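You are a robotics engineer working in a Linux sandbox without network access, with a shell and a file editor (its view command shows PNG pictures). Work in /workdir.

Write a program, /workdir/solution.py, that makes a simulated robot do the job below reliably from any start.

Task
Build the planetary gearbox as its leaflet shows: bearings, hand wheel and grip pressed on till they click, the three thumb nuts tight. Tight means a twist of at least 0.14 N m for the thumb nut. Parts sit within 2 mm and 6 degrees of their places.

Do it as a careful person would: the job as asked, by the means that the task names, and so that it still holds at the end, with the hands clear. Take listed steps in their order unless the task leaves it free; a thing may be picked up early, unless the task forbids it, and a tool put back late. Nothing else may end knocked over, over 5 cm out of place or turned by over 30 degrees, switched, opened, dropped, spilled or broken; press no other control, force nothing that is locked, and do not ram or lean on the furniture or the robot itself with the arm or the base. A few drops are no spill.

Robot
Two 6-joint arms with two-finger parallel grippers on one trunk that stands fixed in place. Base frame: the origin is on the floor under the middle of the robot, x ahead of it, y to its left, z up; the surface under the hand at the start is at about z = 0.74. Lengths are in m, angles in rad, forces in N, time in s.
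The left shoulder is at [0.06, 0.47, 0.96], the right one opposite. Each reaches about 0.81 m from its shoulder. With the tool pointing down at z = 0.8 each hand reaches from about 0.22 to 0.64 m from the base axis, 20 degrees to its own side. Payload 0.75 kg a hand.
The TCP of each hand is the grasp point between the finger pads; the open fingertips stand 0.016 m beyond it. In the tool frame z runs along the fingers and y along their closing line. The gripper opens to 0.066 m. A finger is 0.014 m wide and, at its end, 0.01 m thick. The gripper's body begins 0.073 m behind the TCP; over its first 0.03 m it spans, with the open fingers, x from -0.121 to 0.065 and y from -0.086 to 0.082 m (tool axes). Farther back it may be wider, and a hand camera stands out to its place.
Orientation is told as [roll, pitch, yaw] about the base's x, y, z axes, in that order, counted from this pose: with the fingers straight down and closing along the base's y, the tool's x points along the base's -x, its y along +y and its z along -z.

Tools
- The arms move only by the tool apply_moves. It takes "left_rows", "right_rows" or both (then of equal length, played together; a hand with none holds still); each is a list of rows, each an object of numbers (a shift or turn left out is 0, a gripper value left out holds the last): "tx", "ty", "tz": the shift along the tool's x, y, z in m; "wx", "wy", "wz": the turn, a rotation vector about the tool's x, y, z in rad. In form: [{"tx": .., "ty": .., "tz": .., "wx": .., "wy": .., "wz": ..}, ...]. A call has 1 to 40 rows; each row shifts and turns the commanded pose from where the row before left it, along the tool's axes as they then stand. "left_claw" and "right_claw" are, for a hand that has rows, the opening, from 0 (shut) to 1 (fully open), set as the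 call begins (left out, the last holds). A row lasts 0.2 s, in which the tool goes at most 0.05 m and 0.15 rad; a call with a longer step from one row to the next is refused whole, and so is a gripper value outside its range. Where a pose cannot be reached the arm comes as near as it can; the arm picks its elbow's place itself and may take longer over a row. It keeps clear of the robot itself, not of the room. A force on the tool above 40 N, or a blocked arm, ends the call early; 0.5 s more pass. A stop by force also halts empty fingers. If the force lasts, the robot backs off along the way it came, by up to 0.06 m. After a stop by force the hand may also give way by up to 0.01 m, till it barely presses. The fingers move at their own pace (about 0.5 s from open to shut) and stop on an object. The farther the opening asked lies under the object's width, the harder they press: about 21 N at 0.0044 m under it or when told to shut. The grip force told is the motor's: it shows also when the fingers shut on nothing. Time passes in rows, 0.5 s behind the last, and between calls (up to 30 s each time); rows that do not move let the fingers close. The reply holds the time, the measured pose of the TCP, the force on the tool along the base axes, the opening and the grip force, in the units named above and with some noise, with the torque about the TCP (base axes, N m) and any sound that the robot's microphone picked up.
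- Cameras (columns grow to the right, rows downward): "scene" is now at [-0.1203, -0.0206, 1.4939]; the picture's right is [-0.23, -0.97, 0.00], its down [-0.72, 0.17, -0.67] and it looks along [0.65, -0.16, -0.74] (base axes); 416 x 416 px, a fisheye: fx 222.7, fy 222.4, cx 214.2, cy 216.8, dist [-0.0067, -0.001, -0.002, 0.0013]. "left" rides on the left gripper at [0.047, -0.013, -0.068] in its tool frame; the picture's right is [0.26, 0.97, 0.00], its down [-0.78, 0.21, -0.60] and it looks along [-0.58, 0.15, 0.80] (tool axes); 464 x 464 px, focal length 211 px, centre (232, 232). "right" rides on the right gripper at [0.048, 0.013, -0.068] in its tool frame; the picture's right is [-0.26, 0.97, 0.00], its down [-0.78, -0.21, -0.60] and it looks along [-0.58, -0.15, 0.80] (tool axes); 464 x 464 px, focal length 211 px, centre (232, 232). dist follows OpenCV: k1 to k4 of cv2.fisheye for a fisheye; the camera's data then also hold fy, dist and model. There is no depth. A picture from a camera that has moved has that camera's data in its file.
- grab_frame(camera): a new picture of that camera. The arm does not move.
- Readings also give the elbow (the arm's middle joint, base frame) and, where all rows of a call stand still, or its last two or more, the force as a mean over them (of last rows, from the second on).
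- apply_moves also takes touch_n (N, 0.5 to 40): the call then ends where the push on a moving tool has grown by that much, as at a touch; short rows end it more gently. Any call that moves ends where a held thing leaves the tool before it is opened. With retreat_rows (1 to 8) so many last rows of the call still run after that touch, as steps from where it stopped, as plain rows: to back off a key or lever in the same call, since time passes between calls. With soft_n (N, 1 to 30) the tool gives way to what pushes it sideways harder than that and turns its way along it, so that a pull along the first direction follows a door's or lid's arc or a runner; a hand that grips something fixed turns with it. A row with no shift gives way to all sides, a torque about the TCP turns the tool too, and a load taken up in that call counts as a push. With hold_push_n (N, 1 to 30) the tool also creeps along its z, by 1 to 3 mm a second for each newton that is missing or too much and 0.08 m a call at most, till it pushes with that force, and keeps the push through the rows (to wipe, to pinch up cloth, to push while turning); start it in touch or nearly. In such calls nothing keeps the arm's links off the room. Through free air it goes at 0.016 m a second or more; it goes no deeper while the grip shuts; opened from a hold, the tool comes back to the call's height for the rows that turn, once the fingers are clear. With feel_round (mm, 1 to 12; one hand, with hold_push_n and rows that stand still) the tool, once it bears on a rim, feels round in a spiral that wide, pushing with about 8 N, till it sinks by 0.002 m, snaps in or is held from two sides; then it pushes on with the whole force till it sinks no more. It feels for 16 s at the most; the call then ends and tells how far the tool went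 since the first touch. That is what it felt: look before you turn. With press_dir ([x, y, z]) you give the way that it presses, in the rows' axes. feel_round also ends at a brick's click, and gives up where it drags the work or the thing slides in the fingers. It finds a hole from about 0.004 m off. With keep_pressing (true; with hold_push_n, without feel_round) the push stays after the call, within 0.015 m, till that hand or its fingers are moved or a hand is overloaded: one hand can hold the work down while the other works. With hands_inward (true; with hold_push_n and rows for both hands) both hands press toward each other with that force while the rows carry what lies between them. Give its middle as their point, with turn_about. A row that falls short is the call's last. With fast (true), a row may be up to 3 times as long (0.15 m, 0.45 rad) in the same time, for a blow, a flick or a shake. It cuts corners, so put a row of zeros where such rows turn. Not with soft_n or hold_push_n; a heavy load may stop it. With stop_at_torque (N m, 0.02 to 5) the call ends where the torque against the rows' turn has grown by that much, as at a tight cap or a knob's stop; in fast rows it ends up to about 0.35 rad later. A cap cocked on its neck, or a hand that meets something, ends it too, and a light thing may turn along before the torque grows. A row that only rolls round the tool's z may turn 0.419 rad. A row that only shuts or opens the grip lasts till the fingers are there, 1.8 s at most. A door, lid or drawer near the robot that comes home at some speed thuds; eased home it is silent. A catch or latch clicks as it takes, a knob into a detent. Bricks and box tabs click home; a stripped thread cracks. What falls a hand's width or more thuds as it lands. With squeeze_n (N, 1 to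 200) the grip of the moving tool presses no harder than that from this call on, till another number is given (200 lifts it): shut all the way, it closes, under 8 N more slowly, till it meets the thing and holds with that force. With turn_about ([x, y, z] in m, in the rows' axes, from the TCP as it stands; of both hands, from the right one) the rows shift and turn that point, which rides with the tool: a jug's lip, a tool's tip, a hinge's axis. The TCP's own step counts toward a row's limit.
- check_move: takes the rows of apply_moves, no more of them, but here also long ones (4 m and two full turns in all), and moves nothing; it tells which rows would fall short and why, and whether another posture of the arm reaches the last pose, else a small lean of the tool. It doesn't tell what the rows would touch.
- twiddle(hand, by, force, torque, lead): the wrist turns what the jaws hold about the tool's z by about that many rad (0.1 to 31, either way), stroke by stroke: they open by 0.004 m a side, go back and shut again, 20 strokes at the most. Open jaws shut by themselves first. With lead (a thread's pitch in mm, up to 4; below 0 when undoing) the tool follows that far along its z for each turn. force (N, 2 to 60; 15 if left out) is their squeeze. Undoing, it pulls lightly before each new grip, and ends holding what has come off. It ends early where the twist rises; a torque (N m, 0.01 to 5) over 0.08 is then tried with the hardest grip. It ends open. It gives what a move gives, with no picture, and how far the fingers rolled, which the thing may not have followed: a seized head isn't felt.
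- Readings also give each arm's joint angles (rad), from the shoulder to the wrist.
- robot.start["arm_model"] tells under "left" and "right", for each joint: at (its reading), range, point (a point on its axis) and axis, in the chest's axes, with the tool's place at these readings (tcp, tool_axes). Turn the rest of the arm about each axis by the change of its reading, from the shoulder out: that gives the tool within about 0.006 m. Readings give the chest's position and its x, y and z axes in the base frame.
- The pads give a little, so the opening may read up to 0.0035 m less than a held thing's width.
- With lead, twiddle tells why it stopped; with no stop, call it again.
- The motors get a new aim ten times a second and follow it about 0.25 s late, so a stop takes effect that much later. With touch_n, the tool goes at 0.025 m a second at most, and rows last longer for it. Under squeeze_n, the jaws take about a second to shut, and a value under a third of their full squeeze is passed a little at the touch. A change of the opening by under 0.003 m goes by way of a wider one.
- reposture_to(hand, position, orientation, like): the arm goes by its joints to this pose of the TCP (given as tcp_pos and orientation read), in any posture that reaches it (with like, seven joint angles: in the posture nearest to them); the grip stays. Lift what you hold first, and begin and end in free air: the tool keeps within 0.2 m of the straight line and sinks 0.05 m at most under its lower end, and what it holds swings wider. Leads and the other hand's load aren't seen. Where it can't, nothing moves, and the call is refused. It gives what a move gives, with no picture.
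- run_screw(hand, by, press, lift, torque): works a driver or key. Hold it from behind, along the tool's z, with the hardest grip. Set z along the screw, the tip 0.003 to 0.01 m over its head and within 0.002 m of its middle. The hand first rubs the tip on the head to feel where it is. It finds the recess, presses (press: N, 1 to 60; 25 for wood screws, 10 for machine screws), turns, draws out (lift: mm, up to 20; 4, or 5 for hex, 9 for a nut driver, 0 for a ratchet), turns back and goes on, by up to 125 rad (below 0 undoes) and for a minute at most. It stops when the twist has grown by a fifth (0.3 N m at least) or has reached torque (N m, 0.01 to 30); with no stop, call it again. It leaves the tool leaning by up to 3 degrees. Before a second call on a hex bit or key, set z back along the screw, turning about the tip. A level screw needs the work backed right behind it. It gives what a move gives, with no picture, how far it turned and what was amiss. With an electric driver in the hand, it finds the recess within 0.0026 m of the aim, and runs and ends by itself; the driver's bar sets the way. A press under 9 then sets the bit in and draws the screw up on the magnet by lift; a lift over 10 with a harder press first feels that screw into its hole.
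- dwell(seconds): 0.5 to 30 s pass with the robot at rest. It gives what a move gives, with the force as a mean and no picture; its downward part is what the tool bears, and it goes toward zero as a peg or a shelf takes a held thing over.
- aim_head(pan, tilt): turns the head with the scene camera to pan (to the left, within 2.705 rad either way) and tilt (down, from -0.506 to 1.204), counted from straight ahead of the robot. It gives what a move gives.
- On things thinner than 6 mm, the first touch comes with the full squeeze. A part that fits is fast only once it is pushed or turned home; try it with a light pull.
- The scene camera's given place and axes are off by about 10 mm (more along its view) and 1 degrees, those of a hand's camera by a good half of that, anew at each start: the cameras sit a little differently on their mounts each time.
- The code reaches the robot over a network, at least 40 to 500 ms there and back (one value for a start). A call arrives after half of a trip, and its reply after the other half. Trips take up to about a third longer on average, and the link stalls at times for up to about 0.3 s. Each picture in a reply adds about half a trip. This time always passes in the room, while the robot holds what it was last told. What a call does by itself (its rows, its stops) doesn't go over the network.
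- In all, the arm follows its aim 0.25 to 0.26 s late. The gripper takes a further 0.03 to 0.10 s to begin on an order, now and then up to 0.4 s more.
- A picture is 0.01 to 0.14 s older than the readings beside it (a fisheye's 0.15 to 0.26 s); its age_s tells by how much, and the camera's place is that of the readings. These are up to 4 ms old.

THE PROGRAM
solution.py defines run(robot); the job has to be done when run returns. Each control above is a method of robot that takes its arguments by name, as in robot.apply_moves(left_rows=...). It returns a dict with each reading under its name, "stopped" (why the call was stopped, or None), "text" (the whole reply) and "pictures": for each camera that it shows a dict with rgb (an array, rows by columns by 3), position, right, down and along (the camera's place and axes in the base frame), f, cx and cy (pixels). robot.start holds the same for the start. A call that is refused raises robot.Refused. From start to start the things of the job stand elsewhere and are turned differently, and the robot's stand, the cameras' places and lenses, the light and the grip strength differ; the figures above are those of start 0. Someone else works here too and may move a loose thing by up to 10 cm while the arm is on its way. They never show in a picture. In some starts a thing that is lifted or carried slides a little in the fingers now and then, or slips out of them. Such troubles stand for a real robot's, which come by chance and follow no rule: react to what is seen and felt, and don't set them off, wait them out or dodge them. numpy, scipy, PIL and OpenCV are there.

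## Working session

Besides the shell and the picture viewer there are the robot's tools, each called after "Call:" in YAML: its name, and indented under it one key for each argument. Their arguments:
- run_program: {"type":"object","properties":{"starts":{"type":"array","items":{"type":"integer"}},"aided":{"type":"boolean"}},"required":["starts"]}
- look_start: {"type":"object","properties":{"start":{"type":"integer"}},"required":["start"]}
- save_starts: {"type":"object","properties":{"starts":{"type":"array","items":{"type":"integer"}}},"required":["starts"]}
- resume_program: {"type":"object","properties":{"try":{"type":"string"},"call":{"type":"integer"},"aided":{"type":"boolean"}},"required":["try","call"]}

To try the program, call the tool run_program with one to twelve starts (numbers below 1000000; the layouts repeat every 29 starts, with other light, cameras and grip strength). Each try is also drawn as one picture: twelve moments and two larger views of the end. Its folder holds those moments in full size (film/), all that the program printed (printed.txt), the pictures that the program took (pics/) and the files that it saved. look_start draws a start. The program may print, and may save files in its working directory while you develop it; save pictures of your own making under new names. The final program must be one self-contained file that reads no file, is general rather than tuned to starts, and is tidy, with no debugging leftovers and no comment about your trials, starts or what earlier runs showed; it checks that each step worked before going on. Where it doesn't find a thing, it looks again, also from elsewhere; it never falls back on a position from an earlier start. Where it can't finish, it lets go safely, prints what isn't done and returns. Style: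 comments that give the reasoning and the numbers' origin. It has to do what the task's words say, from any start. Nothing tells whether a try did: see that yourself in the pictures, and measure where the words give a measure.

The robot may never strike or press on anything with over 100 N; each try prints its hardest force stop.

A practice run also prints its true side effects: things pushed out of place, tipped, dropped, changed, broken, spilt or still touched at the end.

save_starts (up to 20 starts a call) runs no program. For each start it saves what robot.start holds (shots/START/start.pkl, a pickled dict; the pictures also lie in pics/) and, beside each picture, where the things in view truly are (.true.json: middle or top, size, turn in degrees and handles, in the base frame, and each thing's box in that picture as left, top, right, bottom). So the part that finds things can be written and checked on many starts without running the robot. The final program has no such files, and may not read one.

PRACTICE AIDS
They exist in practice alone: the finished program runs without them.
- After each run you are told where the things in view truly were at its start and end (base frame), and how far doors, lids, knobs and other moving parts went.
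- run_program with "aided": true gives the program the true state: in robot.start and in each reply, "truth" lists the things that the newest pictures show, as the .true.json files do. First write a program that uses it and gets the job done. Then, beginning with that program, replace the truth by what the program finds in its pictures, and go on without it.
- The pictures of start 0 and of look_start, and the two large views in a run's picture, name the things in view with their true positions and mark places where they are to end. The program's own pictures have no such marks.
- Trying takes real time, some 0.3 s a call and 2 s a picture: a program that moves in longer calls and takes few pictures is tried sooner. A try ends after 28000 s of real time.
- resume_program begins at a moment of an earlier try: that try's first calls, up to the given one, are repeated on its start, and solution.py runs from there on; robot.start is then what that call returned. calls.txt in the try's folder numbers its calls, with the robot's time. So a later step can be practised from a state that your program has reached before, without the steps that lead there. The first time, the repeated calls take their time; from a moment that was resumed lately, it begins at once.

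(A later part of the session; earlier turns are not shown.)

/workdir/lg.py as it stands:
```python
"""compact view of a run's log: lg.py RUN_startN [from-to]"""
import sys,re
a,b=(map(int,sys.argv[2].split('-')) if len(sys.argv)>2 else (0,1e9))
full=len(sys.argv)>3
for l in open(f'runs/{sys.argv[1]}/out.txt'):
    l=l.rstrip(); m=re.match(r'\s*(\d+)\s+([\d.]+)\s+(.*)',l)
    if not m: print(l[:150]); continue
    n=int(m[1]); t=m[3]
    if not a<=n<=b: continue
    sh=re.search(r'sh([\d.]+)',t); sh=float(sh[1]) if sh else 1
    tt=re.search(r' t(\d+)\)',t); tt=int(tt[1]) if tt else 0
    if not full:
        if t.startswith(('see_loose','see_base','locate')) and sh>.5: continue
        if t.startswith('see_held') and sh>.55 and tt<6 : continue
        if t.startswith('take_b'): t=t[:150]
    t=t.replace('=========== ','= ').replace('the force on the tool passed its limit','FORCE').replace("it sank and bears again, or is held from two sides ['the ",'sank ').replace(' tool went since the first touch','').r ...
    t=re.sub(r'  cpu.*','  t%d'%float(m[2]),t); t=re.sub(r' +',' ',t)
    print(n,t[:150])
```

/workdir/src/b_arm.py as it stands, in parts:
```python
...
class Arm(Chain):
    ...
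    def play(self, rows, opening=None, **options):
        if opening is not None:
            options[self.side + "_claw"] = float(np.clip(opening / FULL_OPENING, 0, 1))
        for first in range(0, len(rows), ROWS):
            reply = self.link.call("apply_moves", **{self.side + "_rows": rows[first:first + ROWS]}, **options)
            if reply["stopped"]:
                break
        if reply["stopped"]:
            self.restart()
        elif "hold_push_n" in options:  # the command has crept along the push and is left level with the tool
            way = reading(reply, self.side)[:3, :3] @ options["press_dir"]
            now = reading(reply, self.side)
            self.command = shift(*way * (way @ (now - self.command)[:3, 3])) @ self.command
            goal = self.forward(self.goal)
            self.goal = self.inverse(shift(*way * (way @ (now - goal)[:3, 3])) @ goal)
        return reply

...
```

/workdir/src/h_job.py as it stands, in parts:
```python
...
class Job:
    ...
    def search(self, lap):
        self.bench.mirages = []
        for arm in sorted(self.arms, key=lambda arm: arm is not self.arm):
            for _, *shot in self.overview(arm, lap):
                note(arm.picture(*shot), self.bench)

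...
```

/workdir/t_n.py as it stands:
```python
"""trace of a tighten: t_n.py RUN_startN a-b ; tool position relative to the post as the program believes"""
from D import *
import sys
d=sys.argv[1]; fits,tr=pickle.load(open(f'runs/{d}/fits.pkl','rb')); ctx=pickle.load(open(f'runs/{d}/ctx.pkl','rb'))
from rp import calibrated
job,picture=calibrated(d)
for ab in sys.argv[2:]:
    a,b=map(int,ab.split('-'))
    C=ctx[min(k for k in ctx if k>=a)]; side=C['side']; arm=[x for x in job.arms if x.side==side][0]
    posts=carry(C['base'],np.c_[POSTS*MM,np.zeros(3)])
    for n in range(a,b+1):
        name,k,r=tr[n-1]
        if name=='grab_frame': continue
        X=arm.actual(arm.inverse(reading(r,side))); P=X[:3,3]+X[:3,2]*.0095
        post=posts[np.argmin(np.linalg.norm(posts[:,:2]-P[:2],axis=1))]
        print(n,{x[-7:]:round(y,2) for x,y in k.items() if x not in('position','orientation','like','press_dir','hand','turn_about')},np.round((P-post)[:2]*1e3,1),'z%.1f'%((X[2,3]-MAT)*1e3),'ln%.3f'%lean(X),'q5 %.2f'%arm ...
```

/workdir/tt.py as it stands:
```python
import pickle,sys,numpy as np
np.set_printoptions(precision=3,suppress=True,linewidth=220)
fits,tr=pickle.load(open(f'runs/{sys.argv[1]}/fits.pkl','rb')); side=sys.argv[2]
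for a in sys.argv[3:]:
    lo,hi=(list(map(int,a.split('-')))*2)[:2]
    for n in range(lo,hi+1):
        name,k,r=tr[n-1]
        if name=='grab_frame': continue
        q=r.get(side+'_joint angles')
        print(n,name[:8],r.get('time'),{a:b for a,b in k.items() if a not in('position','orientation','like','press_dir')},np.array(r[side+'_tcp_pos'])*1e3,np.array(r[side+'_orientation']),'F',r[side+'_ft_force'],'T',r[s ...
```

```bash
cd /workdir; sed -i 's/^job,picture=calibrated(d)/job=calibrated(d)[0]/' t_n.py; python3 t_n.py 022_start3 761-782 809-821 954-966
```

```text
761 {} [0.9 0.3] z93.3 ln0.006 q5 0.18 F [6.6, -7.7, 5.9] T 0.01 w30.0 
762 {} [ 0.1 -1. ] z95.0 ln0.007 q5 0.18 F [5.0, -6.9, 5.3] T 0.0 w30.0 
763 {} [ 1.  -0.5] z76.4 ln0.006 q5 0.18 F [5.3, -7.1, 4.9] T 0.03 w30.0 
765 {} [0.4 0.3] z76.2 ln0.003 q5 0.18 F [-11.8, 14.2, 0.4] T 0.04 w30.0 
766 {} [-0.6  1.1] z72.1 ln0.008 q5 2.84 F [12.2, -14.2, 3.0] T 0.0 w30.0 
767 {'ueeze_n': 8, 'ft_claw': 0.0} [-1.1  2.4] z71.7 ln0.015 q5 2.85 F [5.8, -6.5, 3.5] T -0.04 w23.9 
768 {} [-0.1  1.2] z71.8 ln0.008 q5 -2.83 F [-19.9, 25.0, 0.3] T 0.01 w23.5 
770 {'ueeze_n': 200, 'ft_claw': 0.46} [-0.6  1.8] z73.2 ln0.014 q5 -2.85 F [-21.3, 24.7, -1.1] T 0.01 w30.5 
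771 {} [-0.5  1.7] z73.3 ln0.014 q5 -2.85 F [-8.2, 11.0, 1.1] T 0.02 w30.5 
772 {} [-0.4  2.5] z69.1 ln0.013 q5 2.84 F [-2.5, 3.9, -0.8] T 0.03 w30.5 
773 {'ueeze_n': 8, 'ft_claw': 0.0} [-0.1  2.2] z69.0 ln0.011 q5 2.85 F [9.5, -10.5, 1.7] T -0.04 w23.9 
774 {} [0.7 1.8] z69.8 ln0.008 q5 -2.83 F [-6.3, 8.6, 0.1] T 0.09 w24.5 
776 {'ueeze_n': 200, 'ft_claw': 0.46} [0.1 2.7] z72.7 ln0.015 q5 -2.84 F [-17.9, 22.0, -1.1] T 0.04 w30.2 
777 {} [0.1 2.6] z72.8 ln0.014 q5 -2.84 F [-12.0, 15.2, 1.1] T 0.0 w30.2 
778 {} [ 5.4 10.9] z68.1 ln0.030 q5 2.83 F [-13.9, 24.7, -0.4] T -0.18 w29.7 
779 {'ueeze_n': 8, 'ft_claw': 0.0} [-0.4  7.3] z67.9 ln0.031 q5 2.85 F [13.8, -17.5, 4.3] T -0.01 w15.8 stopped in row 3 (left hand): the force on the tool passed i
780 {} [ 5.  12.8] z68.0 ln0.037 q5 2.39 F [-11.4, 14.5, -1.9] T 0.08 w0.1 stopped in row 3 (left hand): the held thing left the tool; 
782 {'ueeze_n': 200, 'ft_claw': 0.46} [ 3.7 12.7] z66.2 ln0.038 q5 2.41 F [-15.8, 20.2, -2.0] T 0.04 w29.7 
810 {'ueeze_n': 200, 'ft_claw': 0.46} [-0.8  1.6] z70.3 ln0.041 q5 -2.85 F [11.1, -13.5, 2.1] T 0.0 w30.6 
811 {} [-0.9  1.7] z70.1 ln0.041 q5 -2.85 F [0.3, -0.7, 0.9] T 0.04 w30.6 
812 {} [-1.   2.3] z69.5 ln0.037 q5 2.84 F [-13.4, 17.8, -1.2] T 0.03 w30.6 
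813 {'ueeze_n': 8, 'ft_claw': 0.0} [-0.5  2.5] z69.7 ln0.037 q5 2.85 F [-11.5, 12.9, 0.3] T 0.01 w23.8 
814 {} [-0.   1.4] z69.5 ln0.044 q5 -2.85 F [-15.8, 20.2, -0.3] T 0.05 w23.8 
816 {'ueeze_n': 200, 'ft_claw': 0.46} [-0.8  2.4] z69.9 ln0.037 q5 -2.85 F [-15.0, 16.3, -1.5] T 0.0 w30.5 
817 {} [-0.8  2.3] z70.0 ln0.037 q5 -2.85 F [-10.4, 13.0, 1.1] T 0.01 w30.5 
818 {} [ 9.1 16. ] z66.9 ln0.021 q5 2.78 F [4.0, -4.2, 0.2] T 0.02 w30.1 stopped in row 15 (left hand): the force on the tool passed 
819 {'ueeze_n': 8, 'ft_claw': 0.0} [ 9.  15.9] z66.9 ln0.021 q5 2.78 F [2.7, -2.5, 0.8] T -0.03 w0.0 
820 {} [ 9.  15.7] z65.8 ln0.023 q5 -2.83 F [3.2, -3.5, -0.8] T 0.01 w0.0 
955 {'ueeze_n': 200, 'ft_claw': 0.46} [-1.  2.] z69.4 ln0.013 q5 -2.85 F [-2.0, 2.6, 0.2] T 0.03 w30.5 
956 {} [-1.  2.] z69.4 ln0.014 q5 -2.85 F [-0.8, 1.7, 1.2] T 0.05 w30.5 
957 {} [-1.5  0.9] z68.7 ln0.009 q5 2.84 F [-1.3, 0.5, 0.0] T -0.02 w30.5 
958 {'ueeze_n': 8, 'ft_claw': 0.0} [-1.9  1.2] z68.7 ln0.011 q5 2.85 F [-7.1, 9.0, -0.5] T 0.03 w23.9 
959 {} [5.5 7.7] z68.4 ln0.018 q5 -2.79 F [5.5, -3.0, 3.8] T 0.81 w23.5 
961 {'ueeze_n': 200, 'ft_claw': 0.46} [ 7.3 10. ] z68.5 ln0.024 q5 -2.81 F [-3.3, 9.6, 1.2] T 0.66 w29.5 
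962 {} [7.3 9.9] z68.5 ln0.024 q5 -2.81 F [-1.7, 9.6, 1.3] T 0.67 w29.6 
963 {} [-1.4 -0.1] z70.3 ln0.002 q5 2.84 F [-0.7, 0.8, 1.5] T 0.04 w30.8 
964 {'ueeze_n': 8, 'ft_claw': 0.0} [-6.8 -1.9] z70.1 ln0.013 q5 2.85 F [-7.3, 5.6, 1.7] T -0.06 w6.9 
965 {} [-5.5 -2.4] z70.0 ln0.010 q5 -2.84 F [7.1, -12.4, 5.9] T 0.1 w6.4 
```

```bash
cd /workdir; for s in 31 47 40 3; do tail -22 runs/022_start$s/out.txt | grep -E "stroke|down lean" | tail -1 | cut -c1-20; done; python3 t_n.py 022_start31 836-846;  python3 t_n.py 022_start47 943-947; python3 t_n.py 022_start37 924-929 1014-1025;  python3 t_n.py 022_start36 1073-1100
```

```text
 842 1415.4   stroke
 943 1800.7   stroke
1239 1784.5   stroke
1054 1522.3   stroke
837 {'ueeze_n': 200, 'ft_claw': 0.46} [-1.8  2.2] z68.9 ln0.011 q5 -2.85 F [-4.9, 2.3, -0.4] T 0.0 w31.0 
838 {} [-1.8  2.1] z68.9 ln0.011 q5 -2.85 F [-4.3, 3.4, 0.3] T 0.02 w31.0 
839 {} [-0.6  2.1] z68.6 ln0.007 q5 2.84 F [-2.8, 3.3, 0.4] T 0.05 w31.0 
840 {'ueeze_n': 8, 'ft_claw': 0.0} [-0.9  2.5] z68.7 ln0.010 q5 2.85 F [-1.4, 2.1, 2.9] T -0.01 w23.7 
841 {} [0.1 1.2] z68.9 ln0.003 q5 -2.83 F [2.4, -2.0, 1.0] T 0.1 w24.4 
843 {'ueeze_n': 200, 'ft_claw': 0.46} [-0.4  1.3] z68.7 ln0.005 q5 -2.85 F [1.8, 0.3, 0.8] T 0.0 w30.3 
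844 {} [-6.  -0.3] z68.4 ln0.022 q5 0.12 F [-2.4, -0.7, 6.8] T -0.29 w30.2 
845 {'ueeze_n': 200, 'ft_claw': 0.0} [-8.9 -3.2] z68.1 ln0.026 q5 0.14 F [-10.7, 1.7, 4.6] T 0.05 w18.5 
944 {'ueeze_n': 200, 'ft_claw': 0.46} [-0.8  1. ] z67.2 ln0.003 q5 -2.85 F [11.2, -9.4, 0.5] T -0.04 w30.5 
945 {} [ 3.8 15. ] z67.3 ln0.032 q5 0.29 F [-1.7, 9.3, 3.3] T -0.18 w29.0 
946 {'ueeze_n': 200, 'ft_claw': 0.0} [-2.5  4.2] z67.5 ln0.020 q5 0.31 F [-9.1, 7.7, -0.5] T -0.09 w0.0 
925 {'ueeze_n': 200, 'ft_claw': 0.46} [0.5 2. ] z69.6 ln0.042 q5 -2.85 F [9.1, -11.2, 1.8] T 0.01 w30.9 
926 {} [-0.1  2.6] z68.2 ln0.040 q5 -2.85 F [7.6, -9.1, -0.5] T 0.01 w30.9 
927 {} [-18.2 -17.1] z72.3 ln0.067 q5 2.83 F [-0.3, -14.0, 0.8] T -0.37 w31.0 
928 {'ueeze_n': 8, 'ft_claw': 0.0} [-19.  -12.2] z72.1 ln0.051 q5 2.85 F [-4.1, -9.4, 2.4] T 0.01 w19.2 
929 {} [-6.5 -2.6] z72.7 ln0.040 q5 -2.84 F [-11.7, 12.5, 0.1] T 0.01 w0.0 
1015 {'ueeze_n': 200, 'ht_claw': 0.46} [ 0.  -2.7] z72.6 ln0.011 q5 2.84 F [-19.3, -24.5, -0.4] T 0.06 w30.5 
1016 {} [ 0.  -2.6] z72.7 ln0.011 q5 2.84 F [-6.0, -7.8, 1.9] T 0.04 w30.5 
1017 {} [-0.1 -1.8] z70.4 ln0.007 q5 -2.84 F [8.5, 9.1, 2.3] T -0.01 w30.5 
1018 {'ueeze_n': 8, 'ht_claw': 0.0} [-0.6 -1.6] z70.4 ln0.008 q5 -2.85 F [-17.1, -21.8, -0.4] T 0.04 w24.3 
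1019 {} [-0.7 -1.8] z71.0 ln0.006 q5 2.82 F [1.0, -0.6, 5.1] T 0.24 w23.6 
1021 {'ueeze_n': 200, 'ht_claw': 0.46} [-1. -2.] z71.4 ln0.009 q5 2.85 F [-16.1, -18.8, -0.2] T 0.07 w30.6 
1022 {} [-1.  -1.9] z71.5 ln0.009 q5 2.85 F [-14.9, -17.2, -0.7] T 0.05 w30.6 
1023 {} [-18.    8.8] z71.9 ln0.028 q5 -2.82 F [-26.6, -20.8, 1.0] T -0.24 w29.7 
1024 {'ueeze_n': 8, 'ht_claw': 0.0} [-16.3  14.2] z72.6 ln0.027 q5 -2.85 F [-14.3, -4.1, 2.0] T -0.07 w16.0 
1025 {} [-4.6  1.7] z71.2 ln0.007 q5 2.83 F [3.2, 6.8, 5.1] T 0.15 w0.0 
1073 {} [-1.5  3.2] z87.1 ln0.016 q5 0.11 F [2.5, -3.9, 5.5] T 0.07 w29.9 
1074 {} [-0.4  0.5] z92.1 ln0.004 q5 0.11 F [2.6, -3.1, 5.6] T 0.05 w29.9 
1075 {} [-0.1  1. ] z76.5 ln0.005 q5 0.10 F [1.4, -3.0, 6.1] T 0.07 w29.9 
1077 {} [-0.   1.8] z74.6 ln0.005 q5 0.10 F [4.2, -6.6, 2.7] T 0.0 w29.9 
1078 {} [-0.9  1.7] z74.4 ln0.007 q5 2.84 F [1.7, -2.4, 3.6] T -0.01 w29.9 
1079 {'ueeze_n': 8, 'ft_claw': 0.0} [-0.9  1.7] z74.2 ln0.007 q5 2.85 F [-2.0, 3.9, 1.8] T 0.04 w23.8 
1080 {} [-6.7  0.6] z73.3 ln0.019 q5 -2.83 F [-6.6, 4.7, 3.4] T 0.12 w23.3 
1082 {'ueeze_n': 200, 'ft_claw': 0.46} [-3.5  2.6] z73.4 ln0.017 q5 -2.85 F [-7.1, 9.8, 1.2] T 0.1 w30.3 
1083 {} [-3.   2.1] z73.5 ln0.013 q5 -2.85 F [-3.0, 2.8, 1.9] T 0.03 w30.3 
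1084 {} [-2.7  1.7] z73.3 ln0.013 q5 2.84 F [-6.7, 6.5, 0.7] T 0.06 w30.9 
1085 {'ueeze_n': 8, 'ft_claw': 0.0} [-5.1 -0.7] z73.2 ln0.010 q5 2.85 F [-7.9, 6.2, 0.7] T -0.05 w23.5 
1086 {} [-5.1  0.1] z72.6 ln0.012 q5 -2.83 F [-3.6, 2.5, 0.6] T 0.09 w23.5 
1088 {'ueeze_n': 200, 'ft_claw': 0.46} [-3.2  0.9] z72.3 ln0.012 q5 -2.85 F [-4.5, 4.6, 0.3] T 0.08 w30.4 
1089 {} [-3.1  0.9] z72.3 ln0.012 q5 -2.84 F [-4.2, 4.7, 0.3] T 0.08 w30.4 
1090 {} [-2.6  1.2] z72.0 ln0.010 q5 2.84 F [-1.3, 0.9, 0.3] T -0.05 w30.7 
1091 {'ueeze_n': 8, 'ft_claw': 0.0} [-5.1 -0.6] z71.8 ln0.010 q5 2.85 F [-5.2, 4.3, 1.2] T -0.05 w23.8 
1092 {} [-4.9 -0.3] z71.1 ln0.010 q5 -2.84 F [-7.1, 4.9, 0.7] T -0.03 w23.5 
1094 {'ueeze_n': 200, 'ft_claw': 0.46} [-3.2  1. ] z71.0 ln0.011 q5 -2.85 F [-4.2, 4.3, -0.1] T 0.08 w30.2 
1095 {} [-3.  1.] z71.0 ln0.011 q5 -2.85 F [-4.4, 6.6, 0.7] T 0.06 w30.2 
1096 {} [-2.7  1.3] z70.9 ln0.012 q5 2.84 F [-6.7, 8.1, 0.2] T -0.03 w30.2 
1097 {'ueeze_n': 8, 'ft_claw': 0.0} [-5.  -0.4] z70.8 ln0.012 q5 2.85 F [4.4, -8.9, 3.7] T 0.01 w23.5 
1098 {} [-5.1 -0.1] z70.1 ln0.013 q5 -2.84 F [-12.2, 12.3, 0.6] T -0.03 w23.5 
1100 {'ueeze_n': 200, 'ft_claw': 0.46} [-3.   1.3] z70.4 ln0.011 q5 -2.85 F [-6.9, 8.0, -0.2] T 0.02 w30.4 Traceback (most recent call last):
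  File "/workdir/t_n.py", line 12, in <module>
    name,k,r=tr[n-1]
             ~~^^^^^
IndexError: list index out of range
Traceback (most recent call last):
  File "/workdir/t_n.py", line 12, in <module>
    name,k,r=tr[n-1]
             ~~^^^^^
IndexError: list index out of range
```

```bash
cd /workdir; python3 tt.py 022_start3 left 763-778 | sed -E 's/apply_mo//; s/\{[^}]*\}//' | cut -c1-170; python3 tt.py 022_start42 left 723-742 | sed -E 's/apply_mo//; s/\{[^}]*\}//' | cut -c1-170
```

```text
763  1083.8  [423.4   6.3 828. ] [-0.052  0.005 -0.702] F [5.3, -7.1, 4.9] T [0.18, 0.22, 0.03] w 0.03 [0.888 1.049 0.623 0.052 1.466 0.18 ] 
765  1084.8  [422.8   7.  827.8] [-0.051  0.01  -0.702] F [-11.8, 14.2, 0.4] T [-0.28, -0.15, 0.04] w 0.03 [0.888 1.049 0.625 0.052 1.47  0.18 ] 
766  1086.8  [421.8   7.7 823.7] [0.054 0.007 1.956] F [12.2, -14.2, 3.0] T [0.21, 0.22, 0.0] w 0.03 [0.888 1.058 0.623 0.054 1.471 2.838] 
767  1088.3  [421.3   9.  823.3] [0.056 0.    1.969] F [5.8, -6.5, 3.5] T [0.23, 0.28, -0.04] w 0.0239 [0.888 1.058 0.623 0.054 1.477 2.85 ] 
768  1091.9  [422.3   7.8 823.4] [ 0.048 -0.025  2.568] F [-19.9, 25.0, 0.3] T [-0.25, -0.2, 0.01] w 0.0235 [ 0.888  1.059  0.62   0.052  1.471 -2.834] 
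770  1093.2  [421.8   8.4 824.8] [ 0.047 -0.03   2.553] F [-21.3, 24.7, -1.1] T [-0.21, -0.25, 0.01] w 0.0305 [ 0.888  1.059  0.614  0.054  1.484 -2.847] 
771  1094.0  [421.9   8.3 824.9] [ 0.047 -0.03   2.553] F [-8.2, 11.0, 1.1] T [0.09, 0.01, 0.02] w 0.0305 [ 0.888  1.059  0.613  0.054  1.484 -2.847] 
772  1097.5  [422.    9.1 820.7] [0.054 0.002 1.955] F [-2.5, 3.9, -0.8] T [-0.16, -0.09, 0.03] w 0.0305 [0.887 1.061 0.627 0.052 1.468 2.836] 
773  1099.3  [422.4   8.8 820.6] [0.058 0.005 1.969] F [9.5, -10.5, 1.7] T [0.26, 0.12, -0.04] w 0.0239 [0.887 1.059 0.627 0.056 1.464 2.847] 
774  1102.9  [423.1   8.4 821.4] [ 0.047 -0.024  2.571] F [-6.3, 8.6, 0.1] T [-0.31, -0.17, 0.09] w 0.0245 [ 0.887  1.059  0.623  0.052  1.466 -2.831] 
776  1104.1  [422.5   9.3 824.3] [ 0.045 -0.031  2.559] F [-17.9, 22.0, -1.1] T [-0.15, -0.28, 0.04] w 0.0302 [ 0.887  1.059  0.614  0.052  1.482 -2.843] 
777  1104.9  [422.5   9.2 824.4] [ 0.045 -0.029  2.557] F [-12.0, 15.2, 1.1] T [0.1, -0.07, 0.0] w 0.0302 [ 0.887  1.059  0.614  0.052  1.482 -2.843] 
778  1108.5  [427.7  17.4 819.6] [ 0.049 -0.014  1.958] F [-13.9, 24.7, -0.4] T [-0.15, -0.12, -0.18] w 0.0297 [0.874 1.059 0.632 0.044 1.478 2.826] 
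723  1131.9  [432.8 121.5 825.2] [-0.031 -0.007 -0.69 ] F [2.6, -3.8, 6.2] T [0.18, 0.32, 0.06] w 0.0308 [0.74  0.693 1.319 0.035 1.121 0.035] 
725  1133.2  [432.5 121.7 824.3] [-0.032 -0.005 -0.69 ] F [-5.2, 5.0, 1.7] T [-0.19, -0.31, -0.01] w 0.0308 [0.74  0.693 1.321 0.035 1.121 0.035] 
726  1135.5  [432.5 121.8 823.5] [0.028 0.017 2.11 ] F [-2.2, 0.6, 1.1] T [-0.14, -0.27, -0.04] w 0.0308 [0.738 0.693 1.323 0.037 1.115 2.833] 
727  1137.4  [431.6 122.6 823.3] [0.03  0.01  2.124] F [4.4, -4.3, 5.5] T [0.4, 0.19, -0.06] w 0.0236 [0.74  0.695 1.323 0.035 1.122 2.847] 
728  1141.1  [432.3 120.7 823.9] [ 0.035 -0.002  2.726] F [2.1, -3.3, 0.9] T [0.15, 0.29, 0.06] w 0.0236 [ 0.74   0.695  1.321  0.037  1.115 -2.834] 
730  1143.3  [432.4 120.6 824. ] [ 0.035 -0.001  2.721] F [-4.5, 2.8, -0.6] T [-0.05, -0.28, -0.03] w 0.0305 [ 0.74   0.695  1.321  0.037  1.115 -2.84 ] 
731  1144.3  [432.4 120.7 824. ] [0.035 0.    2.714] F [-2.4, 1.2, 1.3] T [-0.13, -0.27, 0.03] w 0.0305 [ 0.74   0.695  1.321  0.037  1.115 -2.847] 
732  1148.1  [432.6 121.5 822.6] [0.029 0.017 2.114] F [1.6, -0.4, 1.9] T [0.02, -0.08, -0.03] w 0.0305 [0.738 0.695 1.323 0.037 1.115 2.836] 
733  1149.9  [432.2 121.5 822.6] [0.031 0.016 2.122] F [-5.6, 4.8, 2.3] T [-0.21, -0.32, 0.02] w 0.0239 [0.738 0.696 1.323 0.038 1.117 2.845] 
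734  1153.6  [432.6 120.7 822.8] [ 0.033 -0.002  2.724] F [-4.5, 4.1, -0.4] T [-0.18, -0.14, 0.04] w 0.0235 [ 0.742  0.696  1.319  0.035  1.115 -2.834] 
736  1155.2  [432.6 120.8 822.6] [ 0.032 -0.002  2.709] F [-2.0, 1.6, 0.7] T [-0.1, -0.25, 0.02] w 0.0305 [ 0.74   0.696  1.319  0.035  1.115 -2.848] 
737  1156.2  [432.5 120.9 822.5] [ 0.032 -0.002  2.709] F [-1.9, 0.7, 1.0] T [-0.16, -0.23, 0.0] w 0.0305 [ 0.74   0.696  1.319  0.035  1.117 -2.848] 
738  1159.9  [432.1 121.7 821.1] [0.03  0.016 2.117] F [0.1, -1.6, 1.3] T [0.06, 0.16, 0.03] w 0.0305 [0.74  0.698 1.325 0.037 1.112 2.84 ] 
739  1161.8  [431.8 122.2 821.2] [0.028 0.011 2.124] F [-3.4, 4.3, 1.6] T [-0.18, 0.0, 0.03] w 0.0239 [0.74  0.698 1.325 0.035 1.115 2.848] 
740  1165.5  [432.7 120.9 821.4] [ 0.031 -0.002  2.725] F [3.2, -3.2, 1.4] T [0.11, 0.22, 0.08] w 0.0238 [ 0.74   0.698  1.321  0.035  1.112 -2.834] 
742  1167.4  [432.5 121.1 821.3] [ 0.031 -0.003  2.714] F [-1.8, 1.5, 0.6] T [-0.21, -0.28, 0.03] w 0.0307 [ 0.74   0.7    1.321  0.035  1.114 -2.845] 
```

```bash
cd /workdir; for s in 36; do n=$(grep -n "= grip" runs/022_start$s/out.txt | head -1 | cut -d: -f1); tail -n +$n runs/022_start$s/out.txt | sed -E 's/ +/ /g' | cut -c1-130 | head -75; done
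```

```text
1315 2245.2 build =========== grip cpu 138 rss 246 wall 3604
1319 2251.0 locate > [299.2 -3.3 746. ] t0 sh0.64 sc0.90 T(-) 
1319 2251.0 plan > left lean0.00 z23.2 
1323 2256.9 see_loose > [299.4 -3. 747.4] t0 sh0.68 
1325 2260.2 see_loose > [298.6 -2.3 747.3] t1 sh0.76 
1329 2265.3 see_held > [ 3.2 0. 22.6] t2.4 f35.8 sh0.76 w15.0 T(300,-2 f38 y-153 t1) 
1333 2270.5 see_held > [ 3.3 0.1 22.3] t0.7 f124.9 sh0.72 T(-) 
1333 2270.5 sight > [ 0. -0.4 0.4] t3.6 y57 sh0.80 T(392,91 r1 f71 y58 t0) 
1335 2274.5 see_held > [ 3.3 0.1 22.3] t0.7 f100.1 sh0.72 T(-) 
1335 2274.5 sight > [-0.1 -0.4 0.6] t3.0 y-34 sh0.82 T(392,91 r1 f71 y58 t0) 
1337 2278.4 see_held > [ 3. 0.1 21.6] t5.1 f101.6 sh0.70 T(-) 
1337 2278.4 sight > [-0.1 0. 0.7] t2.0 y59 sh0.84 T(392,91 r1 f71 y58 t0) 
1339 2282.1 see_held > [ 3.6 0.1 21.7] t3.4 f101.2 sh0.68 T(-) 
1339 2282.1 sight > [-0.1 -0.6 0.6] t3.0 y-35 sh0.81 T(392,91 r1 f71 y58 t0) 
1342 2288.9 see_held > [ 3.6 0.1 21.4] t0.5 f101.2 sh0.69 T(-) 
1342 2288.9 sight > [-0.1 0.1 1.1] t1.4 y59 sh0.89 T(392,91 r1 f71 y58 t0) 
the grip could not be lined up
1342 2288.9 recover 
1344 2292.6 set_down 
1348 2297.4 see_held > [ 3.5 0.1 22. ] t1.3 f22.5 sh0.67 T(499,231 f21 y-122 t1) 
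1355 2307.4 locate > [497.8 233.3 747.2] t0 sh0.68 sc0.85 T(498,231 f-0 y-122 t0) 
1355 2307.4 plan > left lean0.00 z23.7 
1359 2313.2 see_loose > [497. 234.4 748.1] t1 sh0.69 
1362 2319.4 see_loose > [497.2 233.7 748.5] t0 sh0.74 
1364 2322.6 see_loose > [497. 233.9 748.6] t0 sh0.71 
1368 2328.0 see_held > [ 2.5 0.2 24.3] t2.0 f36.8 sh0.72 w15.0 T(498,233 f38 y-122 t1) 
1372 2333.2 see_held > [ 3.6 0.2 23.5] t5.1 f123.1 sh0.62 T(-) 
1372 2333.2 sight > [ 0.2 -0.5 0.7] t3.5 y57 sh0.78 T(392,91 r1 f71 y58 t0) 
1374 2337.2 see_held > [ 3.5 0.2 23.5] t0.8 f100.2 sh0.67 T(-) 
1374 2337.2 sight > [-0.1 -0.2 0.3] t0.8 y-26 sh0.90 T(-) 
1376 2341.1 see_held > [ 2.7 0.3 22.3] t9.6 f101.8 sh0.71 T(-) 
1376 2341.1 sight > [ 0.1 -0.2 0.9] t2.5 y58 sh0.79 T(392,91 r1 f71 y58 t0) 
1379 2347.8 see_held > [ 2.6 0.3 23.7] t3.1 f99.9 sh0.66 T(-) 
1379 2347.8 sight > [ 0.1 -0.6 0.7] t4.9 y66 sh0.85 T(392,91 r1 f71 y58 t0) 
1381 2351.7 see_held > [ 2.6 0.3 23.6] t0.5 f100.5 sh0.60 T(-) 
1381 2351.7 sight > [-0. -0.4 1.1] t2.9 y-26 sh0.90 T(392,91 r1 f71 y58 t0) 
the grip could not be lined up
1381 2351.7 recover 
1383 2355.5 set_down 
1387 2360.1 see_held > [ 2.1 0.4 25.1] t3.2 f22.1 sh0.65 T(498,232 f23 y-129 t1) 
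1394 2369.5 locate > [496.7 234.4 747.5] t0 sh0.63 sc0.87 T(498,232 f-0 y-129 t0) 
1394 2369.5 plan > left lean0.00 z23.8 
1398 2375.3 see_loose > [496.8 234.6 748.4] t1 sh0.73 
1401 2381.5 see_loose > [496.4 234.9 748.4] t1 sh0.69 
1403 2384.9 see_loose > [496.2 234.9 748.5] t1 sh0.68 
1407 2390.0 see_held > [ 4.1 0.1 23.7] t0.5 f36.8 sh0.71 w14.8 T(498,234 f37 y-129 t0) 
1411 2395.4 see_held > [ 4.2 0.3 24.5] t3.3 f122.9 sh0.74 T(-) 
1411 2395.4 sight > [-0.2 0. 1.1] t0.9 y59 sh0.93 T(392,91 r1 f71 y58 t0) 
1413 2399.2 see_held > [ 4.2 0.3 24.6] t0.2 f98.6 sh0.75 T(-) 
1413 2399.2 sight > [-0.1 -0.3 0.7] t1.5 y-26 sh0.89 T(-) 
1416 2405.8 see_held > [ 4.2 0.3 24.3] t0.7 f102.3 sh0.71 T(-) 
1416 2405.8 sight > [ 0. -0.1 0.9] t2.4 y58 sh0.90 T(392,91 r1 f71 y58 t0) 
1418 2409.4 see_held > [ 4.1 0.4 24.7] t0.9 f101.3 sh0.78 T(-) 
1418 2409.4 sight > [-0.1 -0.4 0.6] t1.4 y-19 sh0.90 T(-) 
1422 2418.9 see_held > [ 3.9 0.4 24.8] t1.1 f101.2 sh0.68 T(-) 
1422 2418.9 sight > [ 0.1 -0.3 0.9] t2.8 y57 sh0.91 T(392,91 r1 f71 y58 t0) 
the grip could not be lined up
1422 2418.9 recover 
1424 2422.7 set_down 
1428 2427.3 see_held > [ 3.5 0.3 24.5] t3.8 f22.9 sh0.62 T(497,232 f23 y-129 t2) 
1435 2437.0 locate > [496.6 233.4 747.2] t0 sh0.61 sc0.89 T(497,231 f-0 y-129 t0) 
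1435 2437.0 plan > left lean0.00 z23.7 
1439 2442.7 see_loose > [496.2 233.9 748.5] t1 sh0.69 
1442 2448.8 see_loose > [496.8 233.6 748.6] t1 sh0.64 
1444 2452.2 see_loose > [496.4 233.7 748.6] t0 sh0.73 
1448 2457.3 see_held > [ 2.9 0.1 23.4] t1.0 f36.1 sh0.68 w14.7 T(496,233 f37 y-129 t0) 
1452 2462.6 see_held > [ 2.8 0.2 23.6] t0.5 f122.6 sh0.64 T(-) 
1452 2462.6 sight > [ 0.2 -0.6 0.8] t4.8 y57 sh0.87 T(392,91 r1 f71 y58 t0) 
1456 2472.2 see_held > [ 2.9 0.2 23.4] t0.4 f100.8 sh0.71 T(-) 
1456 2472.2 sight > [ 0.1 -0. 1.7] t2.5 y-23 sh0.87 T(392,91 r1 f71 y58 t0) 
1458 2476.2 see_held > [ 3. 0.2 23.4] t1.0 f101.0 sh0.78 T(-) 
1458 2476.2 sight > [-0.1 -0. 1. ] t1.5 y58 sh0.89 T(392,91 r1 f71 y58 t0) 
1460 2479.7 see_held > [ 3.1 0.2 23.3] t0.9 f100.1 sh0.70 T(-) 
1460 2479.7 sight > [-0.1 -0.5 0.9] t2.8 y-18 sh0.87 T(392,91 r1 f71 y58 t0) 
1462 2483.4 see_held > [ 3.1 0.2 23.1] t0.3 f100.7 sh0.78 T(-) 
```

```bash
cd /workdir; cat > t_h.py <<'E'
import re,glob,sys,numpy as np,collections
R=collections.defaultdict(list)
for f in sorted(glob.glob(f'runs/{sys.argv[1]}_start*/out.txt')):
    kind=None
    for l in open(f):
        m=re.search(r'=========== (.*?)  cpu',l)
        if m: kind=m[1]
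        m=re.search(r'^\s*(\d+).*see_held > \[.*?\] t([\d.]+) f(-?[\d.]+) sh([\d.]+).*T\(.* f(-?\d+) y-?\d+ t(\d+)\)',l)
        if m and float(m[6])<30: R[kind].append((float(m[2])-float(m[6]),float(m[3])-float(m[5]),float(m[4]),f.split('/')[1][4:],m[1]))
for k,v in R.items():
    a=np.array([x[:3] for x in v]); e=np.abs(a[:,0])
    print('%-13s n%4d tilt err p50 %.1f p90 %.1f p98 %.1f | dz mean %.1f sd %.1f | share p10 %.2f'%(k,len(a),*np.percentile(e,[50,90,98]),np.median(a[:,1]),a[:,1].std(),np.percentile(a[:,2],10)),[x[3][5:]+':'+x[4] for x in v if abs(x[0])>7][:8])
E
python3 t_h.py 022; grep -h -v -E "^ *[0-9]+ +[0-9.]+ " runs/022_start*/out.txt | grep -v -E "^ |Traceback" | sort | uniq -c | sort -rn | cut -c1-150
```

```text
sun gear      n  76 tilt err p50 1.4 p90 5.7 p98 9.5 | dz mean 2.2 sd 1.5 | share p10 0.83 ['31:99', '31:101', '40:95', '40:97', '40:101']
planet gear   n 289 tilt err p50 1.6 p90 3.3 p98 4.0 | dz mean -0.1 sd 1.1 | share p10 0.61 ['15:264', '37:231']
ball bearing  n 251 tilt err p50 0.8 p90 1.9 p98 2.6 | dz mean 0.1 sd 1.3 | share p10 0.96 []
ring gear     n  67 tilt err p50 0.9 p90 3.0 p98 4.4 | dz mean 0.4 sd 1.8 | share p10 0.85 []
spacer        n 231 tilt err p50 1.5 p90 8.2 p98 16.3 | dz mean 0.1 sd 1.9 | share p10 0.58 ['15:527', '15:531', '15:541', '15:546', '15:548', '15:577', '15:581', '17:453']
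carrier       n  76 tilt err p50 0.6 p90 1.1 p98 1.4 | dz mean 0.1 sd 0.9 | share p10 0.63 []
thumb nut     n  88 tilt err p50 1.3 p90 2.1 p98 4.0 | dz mean 0.9 sd 1.2 | share p10 0.66 []
grip          n  63 tilt err p50 1.2 p90 3.4 p98 6.8 | dz mean -0.6 sd 1.8 | share p10 0.60 ['12:1187', '45:1506']
hand wheel    n   3 tilt err p50 0.5 p90 0.7 p98 0.8 | dz mean -0.4 sd 0.3 | share p10 0.91 []
     11 the grip could not be lined up
      8 no hand can get at this carrier
      7 the fingers did not get down beside the thumb nut
      6 the ball bearing is no longer where it was
      4 the spacer is no longer where it was
      4 the fingers' opening does not fit the grip
      4 the base does not show where it was
      4 ValueError: max() iterable argument is empty
      4 
      3 the fingers' opening does not fit the planet gear
      2 the thumb nut could not be lined up
      2 the spacer has turned in the fingers
      2 the spacer could not be lined up
      2 the spacer could not be brought into a hold that suits its seat
      2 the fingers' opening does not fit the spacer
      2 the fingers did not get down beside the planet gear
      2 the ball bearing could not be lined up
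      1 the thumb nut has turned in the fingers
      1 the sun gear would not go on
      1 the right arm was stopped: stopped in row 9 (right hand): the force on the tool passed its limit at 40 N (the readings are from after the stop
      1 the right arm was stopped: stopped in row 11 (right hand): the held thing left the tool; the commanded pose is now the measured one
      1 the planet gear is no longer where it was
      1 the left arm was stopped: stopped in row 9 (left hand): the held thing left the tool; the commanded pose is now the measured one
      1 the left arm was stopped: stopped in row 4 (left hand): the held thing left the tool; the commanded pose is now the measured one
      1 the left arm was stopped: stopped in row 12 (left hand): the held thing left the tool; the commanded pose is now the measured one
      1 the left arm was stopped: stopped in row 10 (left hand): the force on the tool passed its limit at 48 N (the readings are from after the stop)
      1 the fingers did not get down beside the spacer
      1 the ball bearing has turned in the fingers
      1 Stopped: the thumb nut could not be fitted. Not fitted: thumb nut, thumb nut, spacer, hand wheel, grip
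      1 Stopped: the grip could not be fitted. Not fitted: grip
      1 Stopped: the carrier could not be fitted. Not fitted: carrier, ball bearing, thumb nut, thumb nut, thumb nut, spacer, hand wheel, grip
      1 Stopped: the ball bearing could not be fitted. Not fitted: ball bearing, ball bearing, ball bearing, ring gear, spacer, spacer, spacer, carrie
      1 Stopped: no thumb nut was found. Not fitted: thumb nut, spacer, hand wheel, grip
```

```bash
cd /workdir; for f in runs/022_start*/out.txt; do awk -v f=${f:9:7} '/^ *[0-9]+ +[0-9.]+ /{n=$1; next} /^(the|no) /{printf "%s:%s %s\n", f, n, $0}' $f; done | sed -E 's/start//; s/\/o?:/:/; s/the //' | awk '{k=$0; sub(/^[^ ]* /,"",k); a[k]=a[k] " " $1} END{for(k in a) print k " ->" a[k]}' | cut -c1-220 | sort; python3 lg.py 022_start10 0-500 1 | grep -n -E "= |lined|longer" | head -30
```

```text
ball bearing could not be lined up -> 10:348 10:397
ball bearing has turned in the fingers -> 36:388
ball bearing is no longer where it was -> 10:415 10:429 10:443 10:457 10:471 10:485
base does not show where it was -> 45:1146 45:1153 45:1160 45:1167
fingers did not get down beside the planet gear -> 12:217 47:154
fingers did not get down beside the spacer -> 17:433
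fingers did not get down beside the thumb nut -> 15:930 15:954 15:976 15:992 15:1014 15:1038 15:1060
fingers' opening does not fit the grip -> 12:1163 42:1185 42:1209 45:1215
fingers' opening does not fit the planet gear -> 15:233 37:307 37:312
fingers' opening does not fit the spacer -> 17:983 17:987
grip could not be lined up -> 36:1342 36:1381 36:1422 36:1462 45:1341 45:1391 45:1429 45:1473 45:1516 45:1557 45:1596
left arm was stopped: stopped in row 10 (left hand): the force on the tool passed its limit at 48 N (the readings are from after the stop); the commanded pose is now the measured one -> 31:360
left arm was stopped: stopped in row 12 (left hand): the held thing left the tool; the commanded pose is now the measured one -> 40:803
left arm was stopped: stopped in row 4 (left hand): the held thing left the tool; the commanded pose is now the measured one -> 40:332
left arm was stopped: stopped in row 9 (left hand): the held thing left the tool; the commanded pose is now the measured one -> 15:896
no hand can get at this carrier -> 17:1096 17:1163 17:1230 17:1297 17:1364 17:1431 17:1498 17:1565
planet gear is no longer where it was -> 15:141
right arm was stopped: stopped in row 11 (right hand): the held thing left the tool; the commanded pose is now the measured one -> 45:868
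right arm was stopped: stopped in row 9 (right hand): the force on the tool passed its limit at 40 N (the readings are from after the stop); the commanded pose is now the measured one -> 12:578
spacer could not be brought into a hold that suits its seat -> 17:815 17:939
spacer could not be lined up -> 36:1214 40:724
spacer has turned in the fingers -> 17:475 17:527
spacer is no longer where it was -> 12:1018 17:488 17:609 40:618
sun gear would not go on -> 31:142
thumb nut could not be lined up -> 37:1140 37:1214
thumb nut has turned in the fingers -> 45:635
2:69 build = sun gear t99
17:166 build = planet gear t272
43:240 build = planet gear t399
60:277 build = planet gear t455
76:310 build = ball bearing t505
87:the ball bearing could not be lined up
101:the ball bearing could not be lined up
108:the ball bearing is no longer where it was
113:the ball bearing is no longer where it was
118:the ball bearing is no longer where it was
123:the ball bearing is no longer where it was
128:the ball bearing is no longer where it was
133:the ball bearing is no longer where it was
```

```bash
cd /workdir; python3 lg.py 022_start10 310-445 1 | cut -c1-120; cat ovb.py | head -30
```

```text
310 sight [-1.2 -0. 1.2] t1.0 y-1 sh0.87 T(373,-35 r36 f12 y-25 t0)
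310 build = ball bearing t505
314 locate [ 408.2 -240.4 756.1] t0 sh1.00 sc0.95 T(414,-241 f7 y-91 t0)
314 plan right lean0.05 z24.8
318 see_loose [ 408.7 -240.8 755. ] t0 sh1.00
320 see_loose [ 408.7 -241. 754.7] t0 sh1.00
324 see_held [ 3.2 0. 14.9] t1.0 f45.9 sh1.00 w20.8 T(413,-244 f46 y-91 t1)
328 see_held [ 3. 0. 15.1] t0.2 f87.8 sh1.00 T(427,-5 r35 f87 y-72 t2)
333 see_held [ 3.2 0.1 13.6] t5.5 f68.9 sh1.00 T(427,-6 r35 f68 y-73 t5)
338 see_held [ 3. 0.1 13.4] t4.8 f72.0 sh1.00 T(423,-13 r32 f73 y-72 t7)
343 see_held [ 2.8 0.1 13.6] t0.2 f56.0 sh1.00 T(412,-29 r32 f57 y-72 t1)
348 see_held [ 2.7 0.1 13.7] t1.2 f67.8 sh1.00 T(414,-27 r32 f68 y-73 t2)
the ball bearing could not be lined up
348 recover
350 set_down
354 see_held [ 2.5 0.1 13.9] t1.1 f25.3 sh1.00 T(519,-268 f25 y-123 t1)
362 locate [ 407.9 -296. 756.6] t0 sh1.00 sc0.96 T(413,-297 f7 y-91 t0)
362 plan right lean0.05 z25.0
366 see_loose [ 407.8 -296.5 755.2] t0 sh1.00
369 see_loose [ 407.9 -296.8 755.1] t0 sh1.00
373 see_held [ 1.7 0. 16.5] t1.1 f42.8 sh1.00 w21.1 T(413,-301 f44 y-91 t1)
377 see_held [ 0.8 0. 17.1] t2.1 f80.8 sh1.00 T(427,-5 r35 f82 y-73 t3)
382 see_held [ 1.1 0. 16.9] t0.4 f67.9 sh1.00 T(426,-9 r34 f70 y-72 t1)
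387 see_held [ 1.2 0. 16.7] t0.4 f69.8 sh1.00 T(427,-8 r35 f70 y-72 t1)
392 see_held [ 1.3 0. 16.6] t0.4 f68.4 sh1.00 T(426,-8 r34 f70 y-72 t1)
397 see_held [ 1.1 0. 16.7] t0.6 f67.3 sh1.00 T(427,-9 r35 f68 y-72 t1)
the ball bearing could not be lined up
397 recover
399 set_down
403 see_held [ 1.1 0. 16.2] t2.6 f26.0 sh1.00 T(427,-299 f25 y-90 t3)
411 locate [ 426.7 -298.3 740.3] t0 sh0.74 sc0.88 T(429,-299 f4 y-96 t22)
411 plan right lean0.05 z18.5
415 see_loose [ 425.9 -298.3 748.9] t1 sh0.42
the ball bearing is no longer where it was
418 recover
425 locate [ 427.8 -298. 739.8] t0 sh0.80 sc0.89 T(429,-299 f4 y-96 t22)
425 plan right lean0.05 z18.3
429 see_loose [ 425.9 -298.5 748.7] t1 sh0.38
the ball bearing is no longer where it was
432 recover
439 locate [ 426.9 -298. 739.6] t0 sh0.75 sc0.89 T(429,-299 f4 y-96 t22)
439 plan right lean0.05 z18.2
443 see_loose [ 425.5 -298.8 748.6] t1 sh0.43
the ball bearing is no longer where it was
the ball bearing is no longer where it was
the ball bearing is no longer where it was
the ball bearing is no longer where it was
Stopped: the ball bearing could not be fitted. Not fitted: ball bearing, ball bearing, ball bearing, ring gear, spacer, 
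"""ovb.py RUN_startN:call ... : base fit (red) and held fit (green), zoomed"""
from D import *
ims=[]; S=int(os.environ.get('S',500)); SH={k.name:k for k in KINDS}
for a in sys.argv[1:]:
    d,n=a.split(':'); n=int(n); d='021_start'+d if '_' not in d else d
    fits,trace=pickle.load(open(f'runs/{d}/fits.pkl','rb')); F=[f for f in fits if f[0][0]==n]; side=F[0][0][1]
    f=pic_file(d,n,trace); rgb=cv2.imread(f)[...,::-1]
    C=pickle.load(open(f'runs/{d}/ctx.pkl','rb'))[n]; p=Picture(rgb,F[0][2],finger_mask(C['mount'],C['width'])); b=Bench()
    for nm,X in C['fitted']: b.add(Part(SH[nm],X))
    c=p.project(carry(C['base'],UP*.03)); im,M=crop(rgb,c,float(os.environ.get('H',110)),S); held=[(SH[f[3]].shape,f[4]) for f in F if f[1]=='held']
    raw=im.copy()
    for _,tag,cam,name,X,share in F:
        shape=b.gearbox if name=='base' else SH[name].shape; uv=p.project(carry(X,p.visible(shape,X,held if name=='base' else ())[0]))
        for u in uv@M[:,:2].T+M[:,2]: cv2.circle(im,tuple(np.round(u*8).astype(int)),8,(255,0,255) if name=='base' else (0,255,0),-1,cv2.LINE_AA,3)
    ims+=[raw]*int(os.environ.get('RAW',0))+[label(im,a+' '+' '.join('%.2f'%f[5] for f in F))]
sheet(ims,min(int(os.environ.get('C',3)),len(ims)))
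```

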